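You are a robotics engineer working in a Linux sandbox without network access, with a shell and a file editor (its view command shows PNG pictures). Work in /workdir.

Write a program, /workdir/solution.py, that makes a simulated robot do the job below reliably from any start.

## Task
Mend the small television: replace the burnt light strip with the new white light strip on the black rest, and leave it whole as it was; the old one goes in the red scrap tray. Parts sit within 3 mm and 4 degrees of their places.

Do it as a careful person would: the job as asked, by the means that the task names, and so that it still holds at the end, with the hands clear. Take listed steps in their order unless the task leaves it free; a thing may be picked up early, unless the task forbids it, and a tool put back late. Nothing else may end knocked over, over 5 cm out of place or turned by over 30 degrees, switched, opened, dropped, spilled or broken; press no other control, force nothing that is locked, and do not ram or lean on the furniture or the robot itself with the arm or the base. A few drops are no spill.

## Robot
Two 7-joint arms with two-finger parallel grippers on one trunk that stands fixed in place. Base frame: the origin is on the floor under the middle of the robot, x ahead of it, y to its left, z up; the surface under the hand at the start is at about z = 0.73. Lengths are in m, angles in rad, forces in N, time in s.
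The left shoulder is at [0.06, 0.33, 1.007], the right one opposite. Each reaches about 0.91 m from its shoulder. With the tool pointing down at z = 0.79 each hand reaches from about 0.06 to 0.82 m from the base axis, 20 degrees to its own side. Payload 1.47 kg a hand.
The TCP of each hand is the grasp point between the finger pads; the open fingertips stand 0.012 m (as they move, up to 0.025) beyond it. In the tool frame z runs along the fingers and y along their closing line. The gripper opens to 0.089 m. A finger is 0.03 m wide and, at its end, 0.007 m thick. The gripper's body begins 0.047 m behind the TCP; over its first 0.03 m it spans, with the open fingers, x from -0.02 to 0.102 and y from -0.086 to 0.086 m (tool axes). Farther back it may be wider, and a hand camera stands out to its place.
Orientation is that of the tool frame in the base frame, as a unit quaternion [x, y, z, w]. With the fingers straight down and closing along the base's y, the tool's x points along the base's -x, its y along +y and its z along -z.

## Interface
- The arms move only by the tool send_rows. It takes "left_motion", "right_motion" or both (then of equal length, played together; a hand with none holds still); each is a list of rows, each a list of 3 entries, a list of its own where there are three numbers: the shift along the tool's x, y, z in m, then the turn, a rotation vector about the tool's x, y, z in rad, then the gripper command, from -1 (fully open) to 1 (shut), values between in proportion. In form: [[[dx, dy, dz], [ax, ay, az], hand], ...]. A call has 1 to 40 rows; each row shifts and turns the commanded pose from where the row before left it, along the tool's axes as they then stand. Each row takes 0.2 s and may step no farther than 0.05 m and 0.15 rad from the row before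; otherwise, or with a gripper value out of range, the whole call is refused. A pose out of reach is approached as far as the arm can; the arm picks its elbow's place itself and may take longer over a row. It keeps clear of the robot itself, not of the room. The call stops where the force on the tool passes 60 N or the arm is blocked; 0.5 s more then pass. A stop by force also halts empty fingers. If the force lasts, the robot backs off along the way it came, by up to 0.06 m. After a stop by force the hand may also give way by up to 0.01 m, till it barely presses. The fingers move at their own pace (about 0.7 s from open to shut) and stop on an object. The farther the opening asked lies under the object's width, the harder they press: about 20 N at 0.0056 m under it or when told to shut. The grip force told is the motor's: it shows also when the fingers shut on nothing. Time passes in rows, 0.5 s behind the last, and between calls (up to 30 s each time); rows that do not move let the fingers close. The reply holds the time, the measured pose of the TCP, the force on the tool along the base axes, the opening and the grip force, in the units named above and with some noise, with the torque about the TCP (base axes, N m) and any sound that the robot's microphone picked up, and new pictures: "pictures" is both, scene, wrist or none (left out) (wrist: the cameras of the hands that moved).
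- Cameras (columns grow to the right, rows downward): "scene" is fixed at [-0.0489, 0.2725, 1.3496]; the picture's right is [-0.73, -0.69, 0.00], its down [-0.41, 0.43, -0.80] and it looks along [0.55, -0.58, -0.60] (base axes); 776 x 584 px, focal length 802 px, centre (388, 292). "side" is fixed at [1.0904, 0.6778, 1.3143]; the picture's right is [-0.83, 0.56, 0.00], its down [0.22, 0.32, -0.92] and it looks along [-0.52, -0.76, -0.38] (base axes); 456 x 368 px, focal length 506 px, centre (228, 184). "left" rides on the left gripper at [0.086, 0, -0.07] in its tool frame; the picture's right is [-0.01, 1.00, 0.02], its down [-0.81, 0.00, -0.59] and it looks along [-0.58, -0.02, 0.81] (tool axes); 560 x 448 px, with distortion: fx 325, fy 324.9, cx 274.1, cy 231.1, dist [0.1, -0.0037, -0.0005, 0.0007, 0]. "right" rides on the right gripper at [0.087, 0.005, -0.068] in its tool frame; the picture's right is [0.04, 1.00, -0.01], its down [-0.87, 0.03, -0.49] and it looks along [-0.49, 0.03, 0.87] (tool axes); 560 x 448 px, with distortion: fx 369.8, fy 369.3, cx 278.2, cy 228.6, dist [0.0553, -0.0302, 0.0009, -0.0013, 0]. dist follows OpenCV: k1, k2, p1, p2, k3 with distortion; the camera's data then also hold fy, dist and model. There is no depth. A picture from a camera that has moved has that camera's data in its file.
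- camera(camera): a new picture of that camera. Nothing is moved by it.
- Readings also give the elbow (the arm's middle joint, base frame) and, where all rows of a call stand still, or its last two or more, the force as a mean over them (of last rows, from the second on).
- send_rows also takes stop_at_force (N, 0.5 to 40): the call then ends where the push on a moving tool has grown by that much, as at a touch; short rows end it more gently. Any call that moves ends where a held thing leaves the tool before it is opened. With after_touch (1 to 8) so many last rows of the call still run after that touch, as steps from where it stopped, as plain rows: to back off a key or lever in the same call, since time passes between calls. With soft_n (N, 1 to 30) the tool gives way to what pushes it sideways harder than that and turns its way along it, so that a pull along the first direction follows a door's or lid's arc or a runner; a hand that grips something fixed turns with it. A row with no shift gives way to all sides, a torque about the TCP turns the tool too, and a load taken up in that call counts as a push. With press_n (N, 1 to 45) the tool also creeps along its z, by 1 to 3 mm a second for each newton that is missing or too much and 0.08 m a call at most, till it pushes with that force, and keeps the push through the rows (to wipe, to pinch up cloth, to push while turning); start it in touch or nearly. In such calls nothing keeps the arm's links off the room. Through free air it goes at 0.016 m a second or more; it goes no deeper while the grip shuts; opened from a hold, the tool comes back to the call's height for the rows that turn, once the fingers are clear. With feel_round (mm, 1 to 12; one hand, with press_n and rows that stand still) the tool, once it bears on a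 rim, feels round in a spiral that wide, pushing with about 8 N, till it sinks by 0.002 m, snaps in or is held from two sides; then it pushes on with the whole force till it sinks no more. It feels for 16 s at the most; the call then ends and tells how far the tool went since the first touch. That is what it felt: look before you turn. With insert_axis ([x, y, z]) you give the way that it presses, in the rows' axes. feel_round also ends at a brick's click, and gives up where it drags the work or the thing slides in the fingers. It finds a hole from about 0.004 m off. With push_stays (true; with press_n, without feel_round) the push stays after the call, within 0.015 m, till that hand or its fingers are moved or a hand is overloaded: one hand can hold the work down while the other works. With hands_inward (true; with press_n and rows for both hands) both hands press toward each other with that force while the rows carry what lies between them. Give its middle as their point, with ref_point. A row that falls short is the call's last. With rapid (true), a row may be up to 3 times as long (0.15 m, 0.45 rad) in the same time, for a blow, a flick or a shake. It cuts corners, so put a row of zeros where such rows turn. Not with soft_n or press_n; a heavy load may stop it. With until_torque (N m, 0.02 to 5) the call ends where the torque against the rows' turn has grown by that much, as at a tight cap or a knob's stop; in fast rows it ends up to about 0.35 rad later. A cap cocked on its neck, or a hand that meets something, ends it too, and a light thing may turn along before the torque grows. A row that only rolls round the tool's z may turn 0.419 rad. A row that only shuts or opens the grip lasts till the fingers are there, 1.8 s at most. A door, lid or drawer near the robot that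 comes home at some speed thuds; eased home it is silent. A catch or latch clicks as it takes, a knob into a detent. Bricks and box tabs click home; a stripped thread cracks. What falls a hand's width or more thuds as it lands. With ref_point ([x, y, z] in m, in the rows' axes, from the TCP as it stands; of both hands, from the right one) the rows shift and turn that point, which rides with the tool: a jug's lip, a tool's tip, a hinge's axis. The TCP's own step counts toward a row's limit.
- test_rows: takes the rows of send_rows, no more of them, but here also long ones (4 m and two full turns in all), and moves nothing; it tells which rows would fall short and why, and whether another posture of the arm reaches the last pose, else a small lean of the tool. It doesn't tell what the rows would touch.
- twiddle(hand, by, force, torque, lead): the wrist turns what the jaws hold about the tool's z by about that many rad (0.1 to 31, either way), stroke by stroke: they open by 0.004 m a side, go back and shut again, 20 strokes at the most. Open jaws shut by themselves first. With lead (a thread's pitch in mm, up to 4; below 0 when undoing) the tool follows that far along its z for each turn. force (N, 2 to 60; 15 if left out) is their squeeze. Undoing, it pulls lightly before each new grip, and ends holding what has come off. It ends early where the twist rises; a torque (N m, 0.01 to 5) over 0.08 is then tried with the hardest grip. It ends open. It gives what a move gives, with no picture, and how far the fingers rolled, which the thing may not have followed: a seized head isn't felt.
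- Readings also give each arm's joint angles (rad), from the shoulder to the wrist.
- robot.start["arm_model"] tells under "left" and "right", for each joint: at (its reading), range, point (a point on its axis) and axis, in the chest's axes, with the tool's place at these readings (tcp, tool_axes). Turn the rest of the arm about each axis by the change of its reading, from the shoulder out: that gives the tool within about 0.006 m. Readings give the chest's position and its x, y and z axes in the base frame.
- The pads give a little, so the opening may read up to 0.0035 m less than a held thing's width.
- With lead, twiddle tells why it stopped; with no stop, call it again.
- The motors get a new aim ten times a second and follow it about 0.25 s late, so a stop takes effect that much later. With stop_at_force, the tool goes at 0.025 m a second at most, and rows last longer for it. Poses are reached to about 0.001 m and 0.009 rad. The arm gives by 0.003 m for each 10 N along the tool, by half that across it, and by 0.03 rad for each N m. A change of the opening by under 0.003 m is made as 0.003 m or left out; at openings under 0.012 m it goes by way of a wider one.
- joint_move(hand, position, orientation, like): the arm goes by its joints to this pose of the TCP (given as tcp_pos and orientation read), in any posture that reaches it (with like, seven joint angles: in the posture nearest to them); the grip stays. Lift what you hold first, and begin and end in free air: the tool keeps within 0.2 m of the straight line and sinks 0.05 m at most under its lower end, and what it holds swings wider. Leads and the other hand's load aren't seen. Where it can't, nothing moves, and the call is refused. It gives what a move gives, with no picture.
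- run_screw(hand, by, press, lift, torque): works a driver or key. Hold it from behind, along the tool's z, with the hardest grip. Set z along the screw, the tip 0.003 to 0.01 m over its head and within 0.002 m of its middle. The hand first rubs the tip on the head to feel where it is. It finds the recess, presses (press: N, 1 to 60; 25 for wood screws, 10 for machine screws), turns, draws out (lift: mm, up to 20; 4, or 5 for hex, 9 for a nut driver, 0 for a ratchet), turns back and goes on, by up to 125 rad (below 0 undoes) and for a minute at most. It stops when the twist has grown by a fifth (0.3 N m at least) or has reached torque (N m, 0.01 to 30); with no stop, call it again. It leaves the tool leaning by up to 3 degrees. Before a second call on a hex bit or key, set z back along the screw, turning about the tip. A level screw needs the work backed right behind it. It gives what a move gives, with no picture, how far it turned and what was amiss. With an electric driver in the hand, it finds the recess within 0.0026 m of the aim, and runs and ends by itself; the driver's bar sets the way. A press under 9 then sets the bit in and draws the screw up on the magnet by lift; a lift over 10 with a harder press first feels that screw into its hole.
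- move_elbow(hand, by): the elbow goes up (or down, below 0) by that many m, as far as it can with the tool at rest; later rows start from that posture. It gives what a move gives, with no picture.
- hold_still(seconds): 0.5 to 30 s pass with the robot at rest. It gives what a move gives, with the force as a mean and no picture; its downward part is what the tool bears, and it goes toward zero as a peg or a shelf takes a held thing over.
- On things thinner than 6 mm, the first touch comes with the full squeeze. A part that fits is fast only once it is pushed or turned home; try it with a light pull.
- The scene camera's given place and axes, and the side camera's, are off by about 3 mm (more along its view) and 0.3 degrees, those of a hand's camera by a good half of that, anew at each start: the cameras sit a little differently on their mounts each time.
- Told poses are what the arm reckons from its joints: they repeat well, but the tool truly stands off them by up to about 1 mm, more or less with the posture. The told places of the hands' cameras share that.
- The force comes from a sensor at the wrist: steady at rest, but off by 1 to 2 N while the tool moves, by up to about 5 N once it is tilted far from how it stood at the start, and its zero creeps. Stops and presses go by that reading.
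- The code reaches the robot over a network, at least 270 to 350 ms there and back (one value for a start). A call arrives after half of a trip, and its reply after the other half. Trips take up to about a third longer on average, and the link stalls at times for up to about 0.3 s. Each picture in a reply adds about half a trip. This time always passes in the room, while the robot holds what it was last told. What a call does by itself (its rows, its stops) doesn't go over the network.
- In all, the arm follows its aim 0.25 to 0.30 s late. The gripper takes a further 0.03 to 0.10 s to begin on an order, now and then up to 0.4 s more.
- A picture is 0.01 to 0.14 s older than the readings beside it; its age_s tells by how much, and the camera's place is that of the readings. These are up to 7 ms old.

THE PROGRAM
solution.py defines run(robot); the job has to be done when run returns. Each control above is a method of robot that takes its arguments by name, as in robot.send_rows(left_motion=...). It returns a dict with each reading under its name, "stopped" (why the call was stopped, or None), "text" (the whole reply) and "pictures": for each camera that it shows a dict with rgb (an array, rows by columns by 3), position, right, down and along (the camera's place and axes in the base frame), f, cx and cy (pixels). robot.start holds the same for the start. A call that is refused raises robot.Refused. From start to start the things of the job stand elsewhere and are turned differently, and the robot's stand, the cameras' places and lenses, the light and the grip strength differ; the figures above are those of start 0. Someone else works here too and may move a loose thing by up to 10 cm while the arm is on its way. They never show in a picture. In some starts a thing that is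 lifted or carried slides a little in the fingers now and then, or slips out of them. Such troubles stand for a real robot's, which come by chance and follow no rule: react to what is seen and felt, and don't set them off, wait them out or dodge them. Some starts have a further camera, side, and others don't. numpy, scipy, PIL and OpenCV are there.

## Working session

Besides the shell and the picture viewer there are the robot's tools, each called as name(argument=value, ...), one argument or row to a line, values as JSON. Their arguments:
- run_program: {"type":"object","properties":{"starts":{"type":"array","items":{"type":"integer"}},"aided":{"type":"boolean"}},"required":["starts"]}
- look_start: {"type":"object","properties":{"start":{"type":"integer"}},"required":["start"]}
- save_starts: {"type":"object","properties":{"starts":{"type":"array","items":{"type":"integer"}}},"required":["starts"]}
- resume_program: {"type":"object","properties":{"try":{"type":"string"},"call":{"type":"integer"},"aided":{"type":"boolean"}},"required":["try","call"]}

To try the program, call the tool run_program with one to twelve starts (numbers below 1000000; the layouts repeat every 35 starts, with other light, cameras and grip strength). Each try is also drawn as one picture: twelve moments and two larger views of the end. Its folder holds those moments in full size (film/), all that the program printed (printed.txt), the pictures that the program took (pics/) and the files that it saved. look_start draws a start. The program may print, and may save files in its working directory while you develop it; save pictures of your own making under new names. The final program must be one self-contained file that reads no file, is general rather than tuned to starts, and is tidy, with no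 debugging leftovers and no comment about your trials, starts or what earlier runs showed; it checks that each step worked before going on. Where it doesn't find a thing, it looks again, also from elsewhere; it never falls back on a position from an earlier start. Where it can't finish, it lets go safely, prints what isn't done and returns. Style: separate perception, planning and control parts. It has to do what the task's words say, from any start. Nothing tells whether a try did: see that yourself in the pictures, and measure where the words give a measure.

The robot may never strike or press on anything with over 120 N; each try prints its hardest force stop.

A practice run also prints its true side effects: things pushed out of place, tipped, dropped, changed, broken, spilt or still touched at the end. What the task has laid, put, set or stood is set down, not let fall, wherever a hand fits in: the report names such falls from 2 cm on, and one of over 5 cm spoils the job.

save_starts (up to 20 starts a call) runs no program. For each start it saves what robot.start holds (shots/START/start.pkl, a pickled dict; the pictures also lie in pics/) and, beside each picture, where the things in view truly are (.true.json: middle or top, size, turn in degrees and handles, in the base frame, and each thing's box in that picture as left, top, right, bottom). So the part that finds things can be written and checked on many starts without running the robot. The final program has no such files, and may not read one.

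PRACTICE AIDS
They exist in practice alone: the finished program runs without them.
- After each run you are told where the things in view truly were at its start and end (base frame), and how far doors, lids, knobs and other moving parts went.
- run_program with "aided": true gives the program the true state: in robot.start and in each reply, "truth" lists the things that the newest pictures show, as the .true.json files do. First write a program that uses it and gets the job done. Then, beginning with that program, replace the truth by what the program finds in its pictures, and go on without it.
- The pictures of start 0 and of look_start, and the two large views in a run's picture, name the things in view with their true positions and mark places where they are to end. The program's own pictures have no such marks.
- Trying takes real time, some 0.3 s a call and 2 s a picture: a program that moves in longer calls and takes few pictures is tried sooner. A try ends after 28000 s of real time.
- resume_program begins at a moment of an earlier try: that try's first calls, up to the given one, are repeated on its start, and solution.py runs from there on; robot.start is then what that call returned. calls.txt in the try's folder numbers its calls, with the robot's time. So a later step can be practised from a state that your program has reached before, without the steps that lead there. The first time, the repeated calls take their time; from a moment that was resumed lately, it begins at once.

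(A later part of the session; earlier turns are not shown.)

```bash
cd /workdir && cat src/40_planning.py
```

```text
# =============================================================================
# Planning
# =============================================================================

YAWS = np.radians(np.arange(0, 360, 22.5))
TRAVEL_HEIGHT = 0.12     # of an empty hand above the table
HOVER = 0.06             # of a hand above its grip, for a last look
WRIST = -0.247 * Z       # in the tool frame
ARM_GAP = 0.015          # between the balls that cover the two arms
NOTHING = np.zeros((0, 4))
STATION_RINGS = (0.22, 0.22), (0.3, 0.34), (0.38, 0.18), (0.48, 0.36), (0.55, 0.2)    # reach and height


def cheapest(options, further_cost):
    """Of (cost, option) pairs, the option with the least cost plus further cost; None if all are infinite."""
    best, least = None, np.inf
    for cost, option in sorted(options, key=lambda pair: pair[0]):
        if cost >= least:
            break
        total = cost + further_cost(option)
        if total < least:
            best, least = option, total
    return best


def gap_between(balls, others):
    return (cdist(balls[:, :3], others[:, :3]) - balls[:, 3:] - others[:, 3]).min(initial=np.inf)


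def rim_of(points):
    """Points along the four sides of the level rectangle that encloses these points at their top."""
    corners = np.insert(cv2.boxPoints(cv2.minAreaRect(np.float32(points[:, :2]))), 2, points[:, 2].max(), axis=1)
    return np.linspace(corners, np.roll(corners, 1, 0), 6, axis=1).reshape(-1, 3)


def hidden_share(eye, rim, balls):
    """How much of a rim the balls hide from an eye: of its long or of its short sides, whichever is more."""
    rays, middles = rim - eye, balls[:, :3] - eye
    along = middles @ unit(rays).T
    hits = (np.sum(middles ** 2, 1)[:, None] - along ** 2 < balls[:, 3:] ** 2) & (along > 0) & (balls[:, 2:3] > rim[0, 2] + 0.01)
    return hits.any(0).reshape(2, 2, -1).mean((0, 2)).max()


def overlap(corners, others):
    """Whether two convex bodies overlap as seen from above."""
    outlines = (cv2.convexHull(np.float32(1000 * points[:, :2])) for points in (corners, others))
    return cv2.intersectConvexConvex(*outlines)[0] > 0


class Arm:
    """One arm's kinematics. Postures are kept inside the joints' ranges, with the elbow up."""
    RANGE = np.array([(-2.3, 2.3), (-1.5, 1.9), (-1, 1), (0.55, 3.1), (-1.9, 1.9), (-0.45, 2.55), (-2.75, 2.75)])
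    USED_JOINTS = [0, 1, 3, 4, 5, 6]

    def __init__(self, start, hand):
        model = start["arm_model"][hand]
        chest = pose_of(np.transpose(start["chest axes"]), start["chest position"])
        self.told_joints = np.array(model["at"])
        self.points, self.axes = apply(chest, model["point"]), unit(np.array(model["axis"]) @ chest[:3, :3].T)
        self.told_tool = chest @ pose_of(Rotation.from_matrix(np.transpose(model["tool_axes"])).as_matrix(), model["tcp"])
        self.shoulder, self.side = self.points[0], SIDE[hand]

    def chain(self, joints):
        """The tool's pose, and a point and the direction of each joint's axis."""
        moved, points, axes = np.eye(4), [], []
        for point, axis, angle in zip(self.points, self.axes, joints - self.told_joints):
            points.append(apply(moved, point))
            axes.append(moved[:3, :3] @ axis)
            rotation = cv2.Rodrigues(axis * angle)[0]
            moved = moved @ pose_of(rotation, point - rotation @ point)
        return moved @ self.told_tool, np.array(points), np.array(axes)

    def leeway(self, joints):
        return min(np.min(joints - self.RANGE[:, 0]), np.min(self.RANGE[:, 1] - joints))

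    def posture(self, tool):
        """Joint angles that reach this pose, or None."""
        wrist = apply(tool, WRIST) - self.shoulder
        if np.linalg.norm(wrist) > 0.72:
            return None
        bearing, sign = np.arctan2(wrist[1], wrist[0]), np.sign(self.axes[0, 2])
        roll = (bearing - yaw_of(tool)) % (2 * np.pi) - np.pi
        joints = np.array([sign * bearing, 0.4, 0, 1.8, 0, 1.0, sign * roll])
        for _ in range(18):
            reached, points, axes = self.chain(joints)
            error = np.append(tool[:3, 3] - reached[:3, 3], 0.3 * rotation_vector(tool @ inverse(reached)))
            if np.linalg.norm(error) < 2e-4:
                joints = (joints + np.pi) % (2 * np.pi) - np.pi
                return joints if self.leeway(joints) > 0 else None
            jacobian = np.hstack([np.cross(axes, reached[:3, 3] - points), 0.3 * axes])[self.USED_JOINTS]
            step = np.linalg.solve(jacobian @ jacobian.T + 1e-5 * np.eye(6), jacobian @ error)
            joints[self.USED_JOINTS] += step * min(1, 0.5 / np.abs(step).max())
        return None

    def skeleton(self, joints):
        """Points along the middle of the links, which bulge outward at the elbow and before the wrist."""
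        tool, points, axes = self.chain(joints)
        wrist, (elbow_out, back, wrist_out) = points[5], self.side * axes[3:6]
        return np.array([points[0], points[2], points[3] + 0.07 * elbow_out, wrist + 0.3 * back, wrist + 0.17 * back,
                         wrist + 0.03 * back + 0.07 * wrist_out, wrist - 0.025 * wrist_out,
                         apply(tool, WRIST), apply(tool, -0.17 * Z)])

    def balls(self, joints, opening):
        """Rows of x, y, z and radius that cover the hand and the links."""
        skeleton = self.skeleton(joints)
        links = np.vstack([np.linspace(start, end, 2 + int(np.linalg.norm(end - start) / 0.05))
                           for start, end in zip(skeleton, skeleton[1:])])
        hand = apply(self.chain(joints)[0], hand_points(round(opening, 3), 0.03))
        return np.vstack([np.insert(hand, 3, 0.012, axis=1), np.insert(links, 3, 0.06, axis=1)])


def open_width(part):
    """How far the fingers open to go round a part."""
    return round(part.grip_width + (0.022 if isinstance(part, Panel) else 0.014), 3)


def pinch(part, spot, yaw, lean, rise):
    """Fingers round a spot of a part, down to its height. Leaning ones take it nearer to their lower corner,
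    where their end has risen by `rise`."""
    inset = np.clip(rise / max(abs(np.sin(lean)), 1e-9), 0.005, FINGER_HALF_WIDTH)
    contact = shift(np.sign(lean) * (inset - FINGER_HALF_WIDTH), 0, tip_length(part.grip_width))
    return shift(*spot) @ raised(downward(yaw, lean), inset * abs(np.sin(lean))) @ inverse(contact)


def grips(part):
    """Ways to hold a part, as (cost, the tool's pose in the part's frame)."""
    if isinstance(part, Panel):    # by the middle of a long side of its frame
        for side, yaw, lean, y in itertools.product((-1, 1), (-np.pi / 2, np.pi / 2), (0, -0.12, 0.12), (0, -0.02, 0.02)):
            spot = side * (part.half[0] - part.rim / 2), y, 0.0015 - part.depth
            yield 0.3 * (side > 0) + 4 * abs(lean) + 30 * abs(y), pinch(part, spot, yaw, lean, 1)
        return
    gap, rise = (0.0012, 0.0012) if isinstance(part, Strip) else (0.0035, 0.002)    # a strip by its middle lens
    for yaw, lean in itertools.product(YAWS, np.radians([0, 8, -8, 16, -16, 24, -24, 32, 40])):
        yield abs(lean) + 0.3 * abs(np.cos(yaw)), pinch(part, gap * Z, yaw, lean, rise)


def pries(screen, case):
    """Ways to pry the screen off, as (cost, grip, prop, the propped wall's normal) in the screen's frame.

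    One hand grips the frame in a near corner. The other, shut and slanting, presses its fingertips against
    the case's wall just below, so that their friction holds the case down.
    """
    fingertips = box_corners((-FINGER_HALF_WIDTH, FINGER_HALF_WIDTH), (-0.007, 0.007), (tip_length(0.0),))
    for corner, axis, lean, roll, swing, slant in itertools.product(
            (-X - Y, -X + Y), (X, Y), (0, -0.12, -0.24), (-1, 1), np.linspace(-0.75, 0.75, 7), (0.87, 0.75)):
        outward = corner * axis
        yaw = np.arctan2(outward[1], outward[0])
        spot = corner * np.append(screen.half - screen.rim / 2, 0) - outward * (screen.rim / 2 + FINGER_HALF_WIDTH + 0.003)
        grip = pinch(screen, spot + (0.0015 - screen.depth) * Z, yaw, lean, 1)
        slanted = turn(Z, yaw + swing) @ turn(Y, slant) @ downward(roll * np.pi / 2)
        tips = apply(slanted, fingertips)
        foremost = tips[tips @ outward < np.min(tips @ outward) + 1e-4].mean(0)
        contact = corner * np.append(case.half, 0) - 0.014 * (corner - outward) + (screen.bottom - 0.006) * Z
        cost = 0.05 * abs(outward[0]) - lean + 0.25 * abs(swing) - 0.5 * slant
        yield cost, grip, shift(*contact - foremost) @ slanted, outward


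def approach_to(prop, outward):
    """Where the propping hand waits, and from where it feels for the wall."""
    return shift(*0.1 * outward + 0.08 * Z) @ prop, shift(*0.008 * outward) @ prop


@dataclass
class Route:
    """Straight up to `leave`, by the joints through the (pose, posture) stations, and straight on to the target."""
    leave: np.ndarray
    stations: list
    swept: np.ndarray


class Planner:
    """Chooses poses and paths. `state` tells the hands' joints, poses and openings and is only read."""

    def __init__(self, start, state):
        self.state, self.bench = state, None
        self.arms = {hand: Arm(start, hand) for hand in HANDS}
        self.cameras = {hand: View(start["pictures"][hand]) for hand in HANDS}
        self.known_open = np.vstack([self.body(hand)[:, :2] for hand in HANDS])
        self.bounds = self.wall = self.stations = None

    def use(self, bench):
        """The hands keep over the mat and where the robot has been; the links keep off the wall at the mat's end."""
        self.bench = bench
        i, j = np.nonzero(bench.bare_mat)
        mat = np.vstack([np.column_stack([bench.grid.xs[i], bench.grid.ys[j]]), bench.case.corners(margin=0.03)[:, :2]])
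        hull = ConvexHull(np.vstack([self.known_open, mat]))
        self.known_open, self.bounds = hull.points[hull.vertices], hull.equations
        yaw = np.radians((cv2.minAreaRect(np.float32(1000 * mat))[2] + 45) % 90 - 45)
        to_wall = np.array([np.sin(yaw), -np.cos(yaw)])
        self.wall = to_wall, max(np.max(mat @ to_wall) + 0.035, self.arms["right"].shoulder[:2] @ to_wall + 0.071)
        self.stations = {hand: list(self.spread_stations(hand, yaw)) for hand in HANDS}

    def spread_stations(self, hand, ahead):
        """(pose, posture) pairs well above the table, from the outside inward, to wait at or to pass through."""
        for bearing, (reach, height), roll in itertools.product(
                ahead + np.radians(np.arange(75, -46, -15)) * SIDE[hand], STATION_RINGS, (1, 2, 3)):
            tool = (level((*self.arms[hand].shoulder[:2], self.bench.table + height), bearing)
                    @ shift(reach) @ downward(roll * np.pi / 2))
            posture = self.posture(hand, tool) if tool[0, 3] > 0.2 and self.has_room(tool, FULL_OPENING, 0.02) else None
            if posture is not None:
                yield tool, posture

    def out_of_bounds(self, points):
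        return np.max(points[:, :2] @ self.bounds[:, :2].T + self.bounds[:, 2])

    def wall_gap(self, hand, joints):
        to_wall, limit = self.wall
        return limit - np.max(self.arms[hand].skeleton(joints)[:, :2] @ to_wall)

    def posture(self, hand, tool):
        """Joint angles that reach this pose with room to spare, or None."""
        joints = self.arms[hand].posture(tool)
        fine = joints is not None and self.arms[hand].leeway(joints) > 0.12 and self.wall_gap(hand, joints) > 0
        return joints if fine else None

    def body(self, hand):
        return self.arms[hand].balls(self.state.joints(hand), self.state.opening(hand))

    def bodies_at(self, hand, tools, opening):
        arm = self.arms[hand]
        postures = [arm.posture(tool) for tool in tools]
        return np.vstack([arm.balls(self.state.joints(hand) if joints is None else joints, opening) for joints in postures])

    def effort(self, hand, *tools):
        """A small cost for going to these poses in turn; infinite if one is out of reach."""
        joints, cost = self.state.joints(hand), 0.0
        for index, tool in enumerate(tools):
            posture = self.posture(hand, tool)
            if posture is None or (index and abs(posture[6] - joints[6]) > 2.5):
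                return np.inf
            joints, cost = posture, cost + 0.015 * np.abs(posture - joints).sum()
        return cost

    def free_stations(self, hand, swept):
        """(gap, pose, posture) of the stations at which an arm is clear of the room that the other one sweeps."""
        for tool, posture in self.stations[hand]:
            gap = gap_between(self.arms[hand].balls(posture, self.state.opening(hand)), swept)
            if gap > 2 * ARM_GAP:
                yield gap, tool, posture

    def crowding(self, hand, room):
        """A cost if the other arm has to leave this room; infinite if it has nowhere to go."""
        if gap_between(room, self.body(OTHER[hand])) > 2 * ARM_GAP:
            return 0.0
        return next((cost for spare, cost in ((0.08, 0.05), (0.02, 0.3))
                     if any(self.free_stations(OTHER[hand], room + (0, 0, 0, spare)))), np.inf)

    def has_room(self, tool, opening, margin, ignoring=()):
        """Whether a hand stays off the table, the parts, the walls and the leaflet that leans behind the set."""
        points = apply(tool, hand_points(round(opening, 3), 0.006 if margin < 0.005 else 0.015))
        case, heights = self.bench.case, points[:, 2] - self.bench.table
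        behind = apply(inverse(case.pose), points)[:, 0] - case.half[0]
        if heights.min() < margin or np.any(behind > 0.7 * heights) or self.out_of_bounds(points) > 0.08:
            return False
        for part in self.bench.placed_parts():
            if part not in ignoring:
                local = apply(inverse(part.pose), points[heights < 0.12 + margin])
                blocks = (grown(block, margin).T for block in part.blocks())
                if any(np.all((local > low) & (local < high), 1).any() for low, high in blocks):
                    return False
        return True

    def swing_room(self, hand, postures, opening, obstacle):
        """Balls that cover an arm as it swings through these postures; None if it would meet something.
        An arm that is already near the wall or the obstacle only mustn't get nearer."""
        arm = self.arms[hand]
        swept = [arm.balls(postures[0], opening)]
        least_wall_gap = min(-0.008, self.wall_gap(hand, postures[0]) - 0.002)
        least_gap = min(ARM_GAP, gap_between(swept[0], obstacle) - 0.003)
        for first, last in zip(postures, postures[1:]):
            for joints in np.linspace(first, last, 3 + int(np.abs(last - first).max() / 0.2))[:0:-1]:
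                swept.append(arm.balls(joints, opening))
                if (gap_between(swept[-1], obstacle) < least_gap or self.wall_gap(hand, joints) < least_wall_gap
                        or not self.has_room(arm.chain(joints)[0], opening, 0.02)):
                    return None
        return np.vstack(swept[1:])

    def route(self, hand, target, opening, obstacle=NOTHING, detours=True):
        """An empty hand's way to a pose: straight, else in one swing above the parts, else in two. None if blocked."""
        start, opening = self.state.tool(hand), round(opening, 3)
        arrived = self.bodies_at(hand, [target], opening)
        if gap_between(arrived, obstacle) < ARM_GAP:
            return None
        if self.effort(hand, target) < 0.04:
            line = steps_between(start, target, 9)
            swept = self.bodies_at(hand, line[1::2], opening)
            if (self.effort(hand, *line[1::2]) < np.inf and all(self.has_room(tool, opening, 0.005) for tool in line)
                    and gap_between(swept, obstacle) > ARM_GAP):
                return Route(start, [], swept)
        leave, arm = self.aloft(start, opening), self.arms[hand]
        first, last = arm.posture(leave), arm.posture(self.aloft(target, opening))
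        if last is None:
            return None
        if first is None or difference(start, leave)[0] < 0.005:
            first = self.state.joints(hand)
        for vias in itertools.chain([[]], self.detours(hand, first, last) if detours else []):
            swept = self.swing_room(hand, [first, *vias, last], opening, obstacle)
            if swept is not None:
                stations = [(arm.chain(joints)[0], joints) for joints in (*vias, last)]
                return Route(leave, stations, np.vstack([swept, arrived]))
        return None

    def aloft(self, tool, opening):
        lowest = apply(tool, hand_points(round(opening, 3), 0.03))[:, 2].min()
        return raised(tool, max(0, self.bench.table + TRAVEL_HEIGHT - lowest))

    def detours(self, hand, first, last):
        """Lists of postures to pass through, the shortest first: a station, or the arm drawn aside, up or in."""
        options = [[posture] for _, posture in self.stations[hand]]
        for aside, (shoulder, elbow) in itertools.product((0, -0.3, 0.3, -0.6, 0.6), ((0, 0), (-0.3, 0), (-0.45, 0.45), (0, -0.3))):
            drawn = np.array([aside, shoulder, 0, elbow, 0, -shoulder - elbow, 0])
            options += [[first + drawn], [last + drawn], [first + drawn, last + drawn]]
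        yield from sorted((vias for vias in options if min(map(self.arms[hand].leeway, vias)) > 0),
                          key=lambda vias: np.linalg.norm(np.diff([first, *vias, last], axis=0), axis=1).sum())

    def waiting_pose(self, hand, swept):
        """Where a hand can wait while the other arm sweeps this room."""
        opening, other = self.state.opening(hand), self.body(OTHER[hand])
        options = [(0.015 * np.abs(posture - self.state.joints(hand)).sum() - min(gap, 0.1), tool)
                   for gap, tool, posture in self.free_stations(hand, swept)]
        for detours in (False, True):
            for _, tool in sorted(options, key=lambda option: option[0])[:8 if detours else None]:
                if self.route(hand, tool, opening, other, detours):
                    return tool
        return None

    def viewpoint(self, hands, points, obstacle=NOTHING, unlike=()):
        """A hand, and its pose, whose camera has a clear view of the points from nearby and from other sides than `unlike`."""
        middle, rim, options = points.mean(0), rim_of(points), []
        for hand in hands:
            mount, fingers = self.state.mounts[hand], finger_balls(self.state.opening(hand))
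            in_the_way = np.vstack([obstacle, self.body(OTHER[hand])])
            for yaw, lean, upward in itertools.product(YAWS, (0, 0.35, -0.25, -0.5, 0.7, 1.0), (0.12, 0.3)):
                turned = downward(yaw, lean) @ mount
                sight = turned[:3, :3] @ unit(np.array([0, -upward, 1]))
                repeat = sum(max(0, sight @ unit(middle - eye) - 0.8) for eye in unlike)
                cameras = ((away, pose_of(turned[:3, :3], middle - away * sight)) for away in np.arange(0.17, 0.65, 0.025))
                framing = (pair for pair in cameras if self.cameras[hand].frames(points, pair[1]))
                for away, camera in itertools.islice(framing, 0, 12, 2):
                    tool = camera @ inverse(mount)
                    balls = np.vstack([in_the_way, np.column_stack([apply(tool, fingers[:, :3]), fingers[:, 3]])])
                    hidden = hidden_share(camera[:3, 3], rim, balls)
                    options.append((away + 0.4 * (1 + sight[2]) + 2 * repeat + 1.5 * hidden ** 2, (hand, tool)))

        def further_cost(option):
            hand, tool = option
            effort, opening = self.effort(hand, tool), self.state.opening(hand)
            if effort == np.inf or not self.has_room(tool, opening, 0.025) or self.posture(hand, self.aloft(tool, opening)) is None:
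                return np.inf
            body = self.bodies_at(hand, [tool], opening)
            return effort + 2 * self.crowding(hand, body) if gap_between(body, obstacle) > 2 * ARM_GAP else np.inf
        return cheapest(options, further_cost)

    def sidestep(self, hand, points):
        """A pose, turned as the hand is now but well away, from which its camera still takes in the points."""
        def further_cost(tool):
            fine = self.cameras[hand].frames(points, tool @ self.state.mounts[hand]) and self.has_room(tool, FULL_OPENING, 0.04)
            if not fine:
                return np.inf
            return self.effort(hand, tool) + 0.2 * self.crowding(hand, self.bodies_at(hand, [tool], FULL_OPENING))
        directions = unit(box_corners(*[(-1, 0, 1)] * 3))
        return cheapest([(-length, shift(*length * direction) @ self.state.tool(hand))
                         for length in (0.18, 0.14, 0.1) for direction in directions if direction.any()], further_cost)

    def grip_effort(self, hand, part, grip, places):
        """The cost of holding a part by this grip where it is and at the other places."""
        poses, opening = (part.pose, *places), open_width(part)
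        effort = self.effort(hand, *(tool for pose in poses for tool in (self.aloft(pose @ grip, opening), pose @ grip)))
        if effort == np.inf or not all(self.has_room(pose @ grip, opening, 0.001, [part]) for pose in poses):
            return np.inf
        return effort + self.crowding(hand, np.vstack([self.carry_room(hand, part, grip, [pose]) for pose in poses]))

    def grip(self, part, *places, hands=HANDS):
        """The hand and the grip with which to bring a part to these places, or None."""
        options = [(cost, (hand, grip)) for cost, grip in grips(part) for hand in hands]
        return cheapest(options, lambda option: self.grip_effort(option[0], part, option[1], places))

    def fingertip_on(self, part, spot):
        """A hand, and its pose in the part's frame, that puts its shut fingertips on a spot; or None."""
        options = [(abs(lean), (hand, shift(*spot) @ downward(yaw, lean) @ shift(z=-tip_length(0.0))))
                   for hand, yaw, lean in itertools.product(HANDS, YAWS, (0, 0.2, -0.2, 0.4))]

        def further_cost(option):
            hand, tool = option[0], part.pose @ option[1]
            effort = self.effort(hand, self.aloft(tool, 0.0), tool)
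            fine = effort < np.inf and self.has_room(tool, 0.0, 0.005, [part])
            return effort + self.crowding(hand, self.bodies_at(hand, [tool], 0.0)) if fine else np.inf
        return cheapest(options, further_cost)

    def pry(self):
        """The pulling hand, its grip, the other hand's prop and the propped wall's normal; or None."""
        screen = self.bench.screen

        def further_cost(option):
            hand, grip, prop, outward = option
            waiting, near = (screen.pose @ pose for pose in approach_to(prop, outward))
            effort = self.effort(OTHER[hand], self.aloft(waiting, 0.0), waiting, near)
            if effort == np.inf or not all(self.has_room(tool, 0.0, 0.001) for tool in (waiting, raised(near, -0.008))):
                return np.inf
            puller = self.bodies_at(hand, [screen.pose @ grip], open_width(screen))
            gaps = [gap_between(puller, self.bodies_at(OTHER[hand], [tool], 0.0)) for tool in (waiting, near)]
            fine = gaps[0] > 2 * ARM_GAP and gaps[1] > -0.015    # the hands' balls are generous
            return effort + self.grip_effort(hand, screen, grip, []) if fine else np.inf
        return cheapest([(cost, (hand, *way)) for cost, *way in pries(screen, self.bench.case) for hand in HANDS], further_cost)

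    def parking_places(self, part):
        """(cost, pose) of the places on the bare mat where a panel fits."""
        bench, places = self.bench, []
        free = bench.bare.copy()
        for other in bench.placed_parts():
            if other is not part:
                cells = np.column_stack(bench.grid.cells(other.corners(margin=0.01))[::-1])
                cv2.fillConvexPoly(free, cv2.convexHull(cells.astype(np.int32)), 0)
        room = cv2.distanceTransform(free, cv2.DIST_L2, 3) * bench.grid.cell
        footprint = box_surface((*part.box()[:2], (0, 0)), 0.015)
        for x, y, yaw in itertools.product(np.arange(-0.2, 0.11, 0.02), np.arange(-0.5, 0.51, 0.02), np.linspace(-1.5, 1.5, 13)):
            pose = bench.on_table(part, bench.case.pose @ level((x, y, 0), yaw))
            cells = bench.grid.cells(apply(pose, footprint))
            clearance, on_mat = room[cells].min(), bench.bare_mat[cells].mean()
            if clearance > 0.005:
                places.append((np.hypot(x, y) + 0.1 * abs(yaw) - 5 * min(clearance, 0.04) - on_mat, pose))
        return places

    def parking(self, part):
        """The hand, the grip and the place with which to lay a panel aside, or None. The diffuser may go onto the screen."""
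        bench, places = self.bench, self.parking_places(part)
        if part is bench.diffuser:
            places.append((-2.0, raised(bench.on_table(bench.screen, bench.screen.pose), -part.bottom)))
        holds = [(cost, hand, grip) for hand, (cost, grip) in itertools.product(HANDS, grips(part))
                 if self.grip_effort(hand, part, grip, []) < np.inf]
        options = [(cost + place_cost, (hand, grip, place)) for place_cost, place in places for cost, hand, grip in holds]
        return cheapest(options, lambda option: 0.3 * self.grip_effort(option[0], part, option[1], option[2:]))

    def carry_path(self, part, goal):
        """A held part's poses on a way that skims what lies below and ends just above the goal."""
        case, (length, angle) = self.bench.case, difference(part.pose, goal)
        poses = steps_between(part.pose, goal, int(max(length / 0.025, angle / 0.1)) + 1)
        back = case.pose[:3, 0]    # no corner may swing out toward the leaflet
        reaches = np.array([np.max(part.corners(pose) @ back) for pose in poses])
        excess = np.maximum(reaches - np.linspace(reaches[0], reaches[-1], len(poses)), 0)
        poses = [shift(*-amount * back) @ pose for pose, amount in zip(poses, excess)]
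        others = [other.corners() for other in self.bench.placed_parts() if other is not part]
        tops = np.array([max([self.bench.table + 0.012] + [corners[:, 2].max() for corners in others
                                                           if overlap(part.corners(pose, 0.03), corners)])
                         for pose in poses])
        tops = np.minimum(np.maximum.accumulate(tops), np.maximum.accumulate(tops[::-1])[::-1])
        if isinstance(part, Post) and case.covers(part.corners()):    # it only has to clear the pins and the lenses
            tops[:] = case.pose[2, 3] - case.depth + 0.005
        clearance = 0.025 if isinstance(part, Panel) else 0.01    # a panel may sag in the grip
        return [raised(pose, top + clearance - part.corners(pose)[:, 2].min()) for pose, top in zip(poses, tops)]

    def carry_room(self, hand, part, grip, path):
        """Balls that cover the arm and its load along a path."""
        stations = path[::3] + path[-1:]
        load = np.vstack([apply(pose, box_surface(part.box(), 0.04)) for pose in stations])
        arm = self.bodies_at(hand, [pose @ grip for pose in stations + [raised(path[-1], HOVER)]], open_width(part))
        return np.vstack([arm, np.insert(load, 3, 0.02, axis=1)])
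```

```bash
cd /workdir && cat src/50_control.py src/60_skills.py
```

```text
# =============================================================================
# Control
# =============================================================================

class Hands:
    """Moves, grips and pictures. Rows count from the commanded pose, so that pose is kept track of as `aims`.

    Each move returns whether it was stopped.
    """
    MOST_ROWS = 40

    def __init__(self, robot):
        self.robot, self.readings = robot, dict(robot.start)
        self.aims = {hand: self.tool(hand) for hand in HANDS}
        self.asked_openings = dict.fromkeys(HANDS, FULL_OPENING)
        self.zero_forces, self.sounds = {hand: np.zeros(3) for hand in HANDS}, ""
        pictures = robot.start["pictures"]
        self.mounts = {hand: inverse(self.tool(hand)) @ View(pictures[hand]).camera for hand in HANDS}
        self.mount_errors = {hand: measure_mount_error([pictures[hand]], [self.tool(hand)])[0] for hand in HANDS}

    def tool(self, hand):
        rotation = Rotation.from_quat(self.readings[f"{hand}_orientation"]).as_matrix()
        return pose_of(rotation, self.readings[f"{hand}_tcp_pos"])

    def joints(self, hand):
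        return np.array(self.readings[f"{hand}_joint angles"])

    def opening(self, hand):
        return float(np.clip(self.readings[f"{hand}_gripper_width"], 0, FULL_OPENING))

    def force(self, hand):
        """The force on a hand, counted from the last `tare`."""
        return self.readings.get(f"{hand}_mean force", self.readings[f"{hand}_ft_force"]) - self.zero_forces[hand]

    def load(self, hand):
        return -self.force(hand)[2]

    def tare(self, hand):
        self.zero_forces[hand] += self.force(hand)

    def heard(self):
        """The sounds since this was last asked."""
        sounds, self.sounds = self.sounds, ""
        return sounds

    def look(self, camera):
        reply = self.robot.camera(camera=camera)
        self.sounds += str(reply.get("heard", ""))
        picture = reply["pictures"][camera]
        if camera not in HANDS:
            return View(picture)
        tool = View(picture).camera @ inverse(self.mounts[camera])
        return View(picture, tool, self.opening(camera), self.mount_errors[camera])

    def move(self, hand, *poses, step=0.035, **options):
        """Go through the poses in straight lines, `step` m a row at the most."""
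        path = [self.aims[hand]]
        for pose in poses:
            length, angle = difference(path[-1], pose)
            path += steps_between(path[-1], pose, int(max(length / step, angle / 0.12)) + 1)[1:]
        stopped = self._send({hand: path}, **options) or difference(path[-1], self.tool(hand))[0] > 0.005
        # The joints' play scatters the readings round the aim, so a free hand's aim follows them only by half.
        self.aims[hand] = between(path[-1], self.tool(hand), 1.0 if stopped else 0.5)
        return stopped

    def touch(self, hand, pose, force=4.0, step=0.0015):
        """Creep toward a pose until something resists with this force."""
        start = self.aims[hand]
        stopped = self.move(hand, pose, step=step, stop_at_force=force)
        if stopped:
            way, gone = pose[:3, 3] - start[:3, 3], self.tool(hand)[:3, 3] - start[:3, 3]
            self.aims[hand] = between(start, pose, gone @ way / (way @ way))
        return stopped

    def strain(self, ways, rows=2):
        """Lead the aims of hands that are held back by what they touch through poses, and let the forces settle."""
        paths = {hand: [self.aims[hand]] for hand in ways}
        for hand, poses in ways.items():
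            for pose in poses:
                paths[hand] += steps_between(paths[hand][-1], pose, rows)[1:]
        stopped = self._send({hand: path + path[-1:] * 3 for hand, path in paths.items()})
        self.aims.update({hand: self.tool(hand) if stopped else path[-1] for hand, path in paths.items()})
        return stopped

    def swing(self, hand, pose, posture):
        """Go to a pose by the joints, or else in a straight line."""
        try:
            reply = self.robot.joint_move(hand=hand, position=pose[:3, 3].tolist(), like=posture.tolist(),
                                          orientation=Rotation.from_matrix(pose[:3, :3]).as_quat().tolist())
        except self.robot.Refused:
            return self.move(hand, pose)
        stopped = self._note(reply)
        self.aims[hand] = self.tool(hand) if stopped else pose
        return stopped

    def set_opening(self, hand, opening):
        if abs(opening - self.asked_openings[hand]) > 0.002:
            self.asked_openings[hand] = opening
            self._send({hand: [self.aims[hand]] * 3})

    def _rows(self, hand, path):
        command = float(np.clip(1 - 2 * self.asked_openings[hand] / FULL_OPENING, -1, 1))
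        changes = (inverse(before) @ after for before, after in zip(path, path[1:]))
        return [[change[:3, 3].round(7).tolist(), rotation_vector(change).round(7).tolist(), command] for change in changes]

    def _send(self, paths, **options):
        for first in range(0, max(map(len, paths.values())) - 1, self.MOST_ROWS):
            motions = {f"{hand}_motion": self._rows(hand, path[first:first + self.MOST_ROWS + 1])
                       for hand, path in paths.items()}
            if self._note(self.robot.send_rows(**motions, **options)):
                return True
        return False

    def _note(self, reply):
        self.readings = {key: value for key, value in self.readings.items() if "mean force" not in key}
        self.readings.update(reply)
        self.sounds += str(reply.get("heard", ""))
        return bool(reply["stopped"])

# =============================================================================
# Skills: each joins perception, planning and control, and raises Trouble if it didn't work
# =============================================================================

TWISTS = (0.12, -0.12) * 4 + (0,)    # they break a post's friction on its pin
FEELING_OFFSETS = 0.002 * np.array([(0, 0), (1, 0), (-1, 0), (0, 1), (0, -1), (1, 1), (-1, -1), (1, -1), (-1, 1)])


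@dataclass
class Hold:
    hand: str
    part: Part
    grip: np.ndarray    # the tool's pose in the part's frame


def required(result, complaint):
    if result is None:
        raise Trouble(complaint)
    return result


def lies_at(part, place):
    distance, angle = difference(part.pose, place)
    return distance < 0.005 and angle < 0.03


class Worker:
    def __init__(self, robot):
        self.hands = Hands(robot)
        self.planner = Planner(robot.start, self.hands)
        self.bench = self.hold = None
        self.vain_eyes = []    # places from where a look has told nothing

    def use(self, bench, views):
        self.bench = bench
        bench.map_mat(views)
        self.planner.use(bench)

    def idle_hands(self):
        return [hand for hand in HANDS if not (self.hold and self.hold.hand == hand)]

    # --- Going places ---

    def go(self, hand, *poses, step=0.035):
        if self.hands.move(hand, *poses, step=step):
            raise Trouble(f"the {hand} hand was stopped on its way")

    def travel(self, hand, target, opening=None, has_priority=True):
        """Bring an empty hand to a pose, over the parts and past the other arm."""
        opening = self.hands.asked_openings[hand] if opening is None else opening
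        route = self.planner.route(hand, target, opening, self.planner.body(OTHER[hand]))
        if route is None and has_priority and not self.hold:
            route = required(self.planner.route(hand, target, opening), f"the {hand} hand has no way to its place")
            self.make_way(OTHER[hand], route.swept)
        required(route, f"the {hand} hand has no free way")
        if difference(self.hands.aims[hand], route.leave)[0] > 0.005:
            self.go(hand, route.leave)
        self.hands.set_opening(hand, opening)
        if any(self.hands.swing(hand, *station) for station in route.stations):
            raise Trouble(f"the {hand} hand was stopped on its way")
        if max(difference(self.hands.aims[hand], target)) > 0.004:
            self.go(hand, target)

    def make_way(self, hand, swept):
        """Have an idle hand leave the room that the other arm is about to sweep."""
        if gap_between(swept, self.planner.body(hand)) < ARM_GAP:
            pose = required(self.planner.waiting_pose(hand, swept), f"the {hand} hand can't make way")
            self.travel(hand, pose, has_priority=False)

    # --- Looking ---

    def look(self, camera):
        view = self.hands.look(camera)
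        for hand in HANDS:
            if hand != camera:
                view.hide_balls(self.planner.body(hand))
        return view

    def choose_view(self, points, hands=None, keep_out=NOTHING, unlike=()):
        """An idle hand, and a pose from which it can see these points."""
        if self.hold:
            keep_out = np.vstack([self.planner.body(self.hold.hand), keep_out])
        choice = self.planner.viewpoint(hands or self.idle_hands(), points, keep_out, [*unlike, *self.vain_eyes])
        return required(choice, "no camera can get a view")

    def look_from(self, hand, tool):
        self.travel(hand, tool)
        return self.look(hand)

    def view_of(self, points, **wishes):
        return self.look_from(*self.choose_view(points, **wishes))

    def freedom(self, part):
        if isinstance(part, (Post, Tray)):
            return LEVEL_AT_HEIGHT + ANY_SIZE * isinstance(part, Tray)
        return LEVEL if part in self.bench.in_set and not isinstance(part, Panel) else ANY_POSE

    def track(self, part, view, partly=False, radius=0.03):
        """Update a part's pose if the view shows it at or near the place where it is thought to be."""
        sighting = best_sighting(part, [view], [part.pose], self.freedom(part), 0.006, 0.7, partly)
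        pose = sighting.pose if sighting else self.scan(part, [view], part.pose, radius)
        if pose is not None:
            self.bench.note(part, pose)
        return pose is not None

    def scan(self, part, views, near, radius, least_share=0.6):
        """Search pictures for a part within a radius; its pose, or None."""
        guesses = self.bench.guesses(part, views, near, radius)
        sighting = best_sighting(part, views, guesses, self.freedom(part), 0.008, least_share)
        return sighting and facing(sighting.pose, near)

    def locate(self, part):
        """Find a part anew: round its last place from two sides, then all over the mat."""
        last = self.bench.on_table(part, self.bench.case.pose) if part.pose is None else part.pose
        round_set = [self.bench.on_table(part, self.bench.case.pose @ shift(x, y))
                     for x, y in ((-0.17, 0), (-0.15, -0.25), (-0.15, 0.25), (0.03, -0.28), (0.03, 0.3))]
        eyes = []
        for place in [last, last] + round_set:
            with contextlib.suppress(Trouble):
                view = self.view_of(part.corners(place, margin=0.07), unlike=eyes[-1:])
                eyes.append(view.eye)
                pose = self.scan(part, [view], pose_of(last[:3, :3], (*place[:2, 3], last[2, 3])), 0.2, least_share=0.45)
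                if pose is not None:
                    pose = self.scan(part, [self.view_of(part.corners(pose, margin=0.02))], pose, 0.06)
                if pose is not None:
                    return self.bench.note(part, pose)
        raise Trouble(f"the {part.name} is nowhere to be seen")

    def inspect(self, part):
        """Have an idle hand see exactly where a part is."""
        if not self.track(part, self.view_of(part.corners(margin=0.015))):
            self.locate(part)

    # --- Taking parts ---

    def hover(self, part, choose, opening):
        """Bring a hand to just above a part and take a last look. `choose` gives the hand, its pose on the part
        and whatever else; it is asked again whenever the part turns out to lie elsewhere."""
        for _ in range(4):
            choice = required(choose(), f"no hand can get at the {part.name}")
            (hand, grip), planned = choice[:2], part.pose
            self.make_way(OTHER[hand], self.planner.bodies_at(hand, [planned @ grip, raised(planned @ grip, HOVER)], opening))
            self.travel(hand, raised(planned @ grip, HOVER), opening)
            self.hands.tare(hand)
            view = self.look(hand)
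            if part in self.bench.in_set and not isinstance(part, Panel) and not self.track(self.bench.case, view):
                self.locate(self.bench.case)
            elif not self.track(part, view, partly=True):
                self.locate(part)
            elif np.all(difference(planned, part.pose) < np.array([0.01, 0.1])):
                self.make_way(OTHER[hand], self.planner.bodies_at(hand, [part.pose @ grip], opening))
                return choice
        raise Trouble(f"the {part.name} doesn't show where it was seen before")

    def pick(self, part, choose):
        choice = self.hover(part, choose, open_width(part))
        hand, grip = choice[:2]
        target = part.pose @ grip
        self.go(hand, raised(target, 0.018))
        feeling = 0.006 if isinstance(part, Panel) else 0.0    # a panel's low frame needs the fingers right on its sheet
        if self.hands.touch(hand, raised(target, -feeling), force=2.5) or self.hands.load(hand) < -1.5:
            if self.hands.tool(hand)[2, 3] > target[2, 3] + 0.004:
                raise Trouble(f"something keeps the fingers from the {part.name}")
            self.go(hand, raised(target, self.hands.tool(hand)[2, 3] - target[2, 3] + 0.0015))
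        self.hands.set_opening(hand, 0.0)
        self.hold = Hold(hand, part, grip if feeling else raised(grip, self.hands.tool(hand)[2, 3] - target[2, 3]))
        self.hands.heard()
        self.check_hold()
        return choice

    def check_hold(self):
        hand, part, grip = vars(self.hold).values()
        part.pose = self.hands.aims[hand] @ inverse(grip)
        if not -0.004 < self.hands.opening(hand) - part.grip_width < 0.005:
            part.pose = self.bench.fallen(part)
            self.release()
            raise Trouble(f"the {part.name} isn't between the fingers")

    def twist_off(self):
        """Draw the held post gently off its pin with quick twists to and fro. It is free once it has risen
        and pulls no more; else it is eased back and False is returned."""
        hand, post, grip = vars(self.hold).values()
        seated, start = post.pose, self.hands.aims[hand]
        for height in np.minimum(np.arange(0.005, 0.02, 0.001), 0.011):
            self.hands.strain({hand: [raised(seated, height) @ turn(Z, angle) @ grip for angle in TWISTS]})
            if self.hands.tool(hand)[2, 3] > start[2, 3] + 0.0045 and self.hands.load(hand) < 1.2:
                self.check_hold()
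                self.bench.take_from_set(post)
                return True
        self.hands.strain({hand: [start]}, rows=6)
        return False

    def lift_off(self):
        """Raise the held screen off the case, its far side a little ahead and giving way sideways, so that it doesn't wedge.
        If it pulls with much more than its weight, it is eased back and False is returned."""
        hand, screen, grip = vars(self.hold).values()
        start = self.hands.aims[hand]
        held_side = np.sign(grip[0, 3]) * screen.pose[:3, 0]
        aim = turn_about(screen.pose[:3, 3] + screen.half[0] * held_side, np.cross(Z, held_side), 0.025) @ start
        for stage in range(8):
            aim = shift(*0.0005 * self.hands.force(hand)[:2], 0.003) @ aim
            self.hands.strain({hand: [aim]})
            if stage >= 3 and self.hands.load(hand) > 5.0:
                self.hands.strain({hand: [start]}, rows=6)
                return False
        self.check_hold()
        return True

    def pry(self, prop, outward):
        """Draw the held corner of the screen up against the other hand's prop; whether the catch let go."""
        hand, screen, _ = vars(self.hold).values()
        helper, start = OTHER[hand], self.hands.aims[hand]
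        waiting, near = (screen.pose @ pose for pose in approach_to(prop, outward))
        outward, corner = screen.pose[:3, :3] @ outward, screen.pose[:3, :2] @ np.sign(prop[:2, 3])
        self.travel(helper, waiting, 0.0)
        try:
            self.go(helper, near, step=0.02)
            self.hands.touch(helper, shift(*-0.014 * outward) @ near, force=2.5, step=0.001)
            propped, up, down = self.hands.aims[helper], 0.006, 0.0
            for stage in range(20):
                squeeze = (0.0015 + 0.001 * stage) * outward
                peeled = turn(np.cross(corner, Z), 0.025 + 0.0015 * stage) @ start
                self.hands.strain({hand: [pose_of(peeled[:3, :3], start[:3, 3] + squeeze + up * Z)],
                                   helper: [shift(*-squeeze - down * Z) @ propped]}, rows=2 if stage else 4)
                rise, slid = self.hands.tool(hand)[2, 3] - start[2, 3], propped[2, 3] - self.hands.tool(helper)[2, 3]
                if "pop" in self.hands.heard():
                    return True
                if rise > 0.004 and self.hands.load(hand) < 3.0:
                    return self.hands.opening(hand) > screen.grip_width / 2
                # The corner is kept a little off the table, and the prop at the verge of sliding.
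                up += 0.001 + 0.7 * (0.0045 - rise)
                down += 0.0008 + 0.5 * (0.0004 * stage - slid)
            return False
        finally:
            risen = raised(start, max(0.002, self.hands.tool(hand)[2, 3] - start[2, 3]))
            self.hands.strain({hand: [risen], helper: [near]}, rows=5)
            self.hands.move(helper, waiting, step=0.02)

    # --- Moving and placing parts ---

    def move_held(self, *poses, step=0.025):
        """Move the held part through these poses."""
        hand, part, grip = vars(self.hold).values()
        self.make_way(OTHER[hand], self.planner.carry_room(hand, part, grip, list(poses)))
        self.bench.take_from_set(part)
        stopped = self.hands.move(hand, *(pose @ grip for pose in poses), step=step)
        self.check_hold()
        if stopped:
            raise Trouble(f"the {part.name} was stopped on its way")

    def carry(self, goal):
        """Bring the held part to just above a place."""
        part = self.hold.part
        self.move_held(raised(part.pose, 0.004), raised(part.pose, 0.01), *self.planner.carry_path(part, goal))

    def see(self, part, view):
        """Take a part's pose from a view; with a strip also that of the case, which shows round it."""
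        if isinstance(part, Strip) and not self.track(self.bench.case, view, partly=True):
            raise Trouble("the case isn't where it was")
        if not self.track(part, view):
            self.vain_eyes.append(view.eye)
            raise Trouble(f"the {part.name} doesn't show where it should be")

    def see_held(self, view):
        """Take from a view how the part sits in the fingers."""
        hand, part, _ = vars(self.hold).values()
        self.see(part, view)
        self.hold.grip = inverse(part.pose) @ self.hands.tool(hand)

    def lower(self, goal):
        """Lower the held part until it bears, and tell how far above the goal that is."""
        hand, part, grip = vars(self.hold).values()
        self.hands.touch(hand, raised(goal @ grip, -0.006))
        self.check_hold()
        return part.pose[2, 3] - goal[2, 3]

    def set_down(self, place):
        """Lay the held part down in a place and see that it lies there; returns the hand, which is then above it."""
        hand, part, _ = vars(self.hold).values()
        if not part.covers(place[:3, 3]) or tilt_of(part.pose) > 0.03:
            self.carry(place)
        self.move_held(raised(place, max(0.012, part.pose[2, 3] - place[2, 3])), step=0.012)
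        if self.lower(place) > 0.008:
            raise Trouble(f"something lies where the {part.name} is to go")
        part.pose = place
        self.release()
        if not self.track(part, self.look(hand), partly=True):
            self.inspect(part)
        if difference(part.pose, place)[0] > 0.02:
            raise Trouble(f"the {part.name} doesn't lie where it was put")
        return hand

    def insert(self, seat, entry, slack, camera=None):
        """Lower the held part into a seat, given in the case's frame. It enters at the height `entry`, and is in once
        it bears lower than `slack`. A camera lines it up first; if it lands on top, it is tried a little aside."""
        case, part = self.bench.case, self.hold.part
        for offset in FEELING_OFFSETS:
            aim = seat @ shift(*offset)
            for gap in (0.007, 0.004) if camera else ():
                self.move_held(raised(case.pose @ aim, entry + gap), step=0.008)
                self.see_held(self.look(camera))
            self.move_held(raised(case.pose @ aim, entry + 0.003), step=0.005)
            short = self.lower(case.pose @ aim)
            if short < slack:
                return
            self.move_held(raised(part.pose, max(entry - short, 0) + 0.004), step=0.004)
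        raise Trouble(f"the {part.name} doesn't go into its seat")

    def leave_in_seat(self, seat, camera):
        """Let go of an inserted part, and see that it lies in its seat."""
        case, part = self.bench.case, self.hold.part
        self.release()
        self.see(part, self.look(camera))
        if not lies_at(part, case.pose @ seat):
            raise Trouble(f"the {part.name} doesn't lie in its seat")
        self.bench.put_in_set(part, seat)

    @contextlib.contextmanager
    def or_put_back(self):
        """If what is done with the held part fails, it goes back to where it lay."""
        origin = self.hold.part.pose
        try:
            yield
        except Trouble:
            if self.hold and (not isinstance(self.hold.part, Post) or self.twist_off()):
                self.set_down(origin)
            raise

    def press(self, hand, spot, most_force, twists=(0,)):
        """Press down on a spot harder and harder, twisting about it and giving way sideways, and ease off again;
        whether a catch was heard to take."""
        start, clicked = self.hands.aims[hand], "snap" in self.hands.heard()
        for _ in range(round(14 + most_force / 3)):
            force = self.hands.force(hand)
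            if clicked or self.hands.tool(hand)[2, 3] < start[2, 3] - 0.007:
                break
            deeper = shift(*0.0003 * force[:2], -0.002 * (force[2] < most_force)) @ self.hands.aims[hand]
            self.hands.strain({hand: [turn_about(spot, Z, angle) @ deeper for angle in twists]})
            clicked = "snap" in self.hands.heard()
        self.hands.strain({hand: [raised(start, self.hands.tool(hand)[2, 3] - start[2, 3])]}, rows=3)
        return clicked

    def release(self):
        hand, part, _ = vars(self.hold).values()
        self.hold = None
        self.hands.set_opening(hand, open_width(part))
        self.go(hand, raised(self.hands.aims[hand], 0.02), raised(self.hands.aims[hand], HOVER))

    def let_go(self):
        """Set down whatever is held, right where it is."""
        if self.hold:
            with contextlib.suppress(Trouble):
                part = self.hold.part
                self.lower(raised(part.pose, self.bench.table - part.corners()[:, 2].min()))
                self.release()

    def stand_back(self):
        """Let go, and take both hands well away from the parts."""
        self.let_go()
        if self.bench:
            surfaces = [apply(part.pose, box_surface(part.box(), 0.05)) for part in self.bench.placed_parts()]
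            for hand in HANDS + HANDS[:1]:    # the second hand may first have to clear the way
                with contextlib.suppress(Trouble):
                    self.make_way(hand, np.insert(np.vstack(surfaces), 3, 0.1, axis=1))
```

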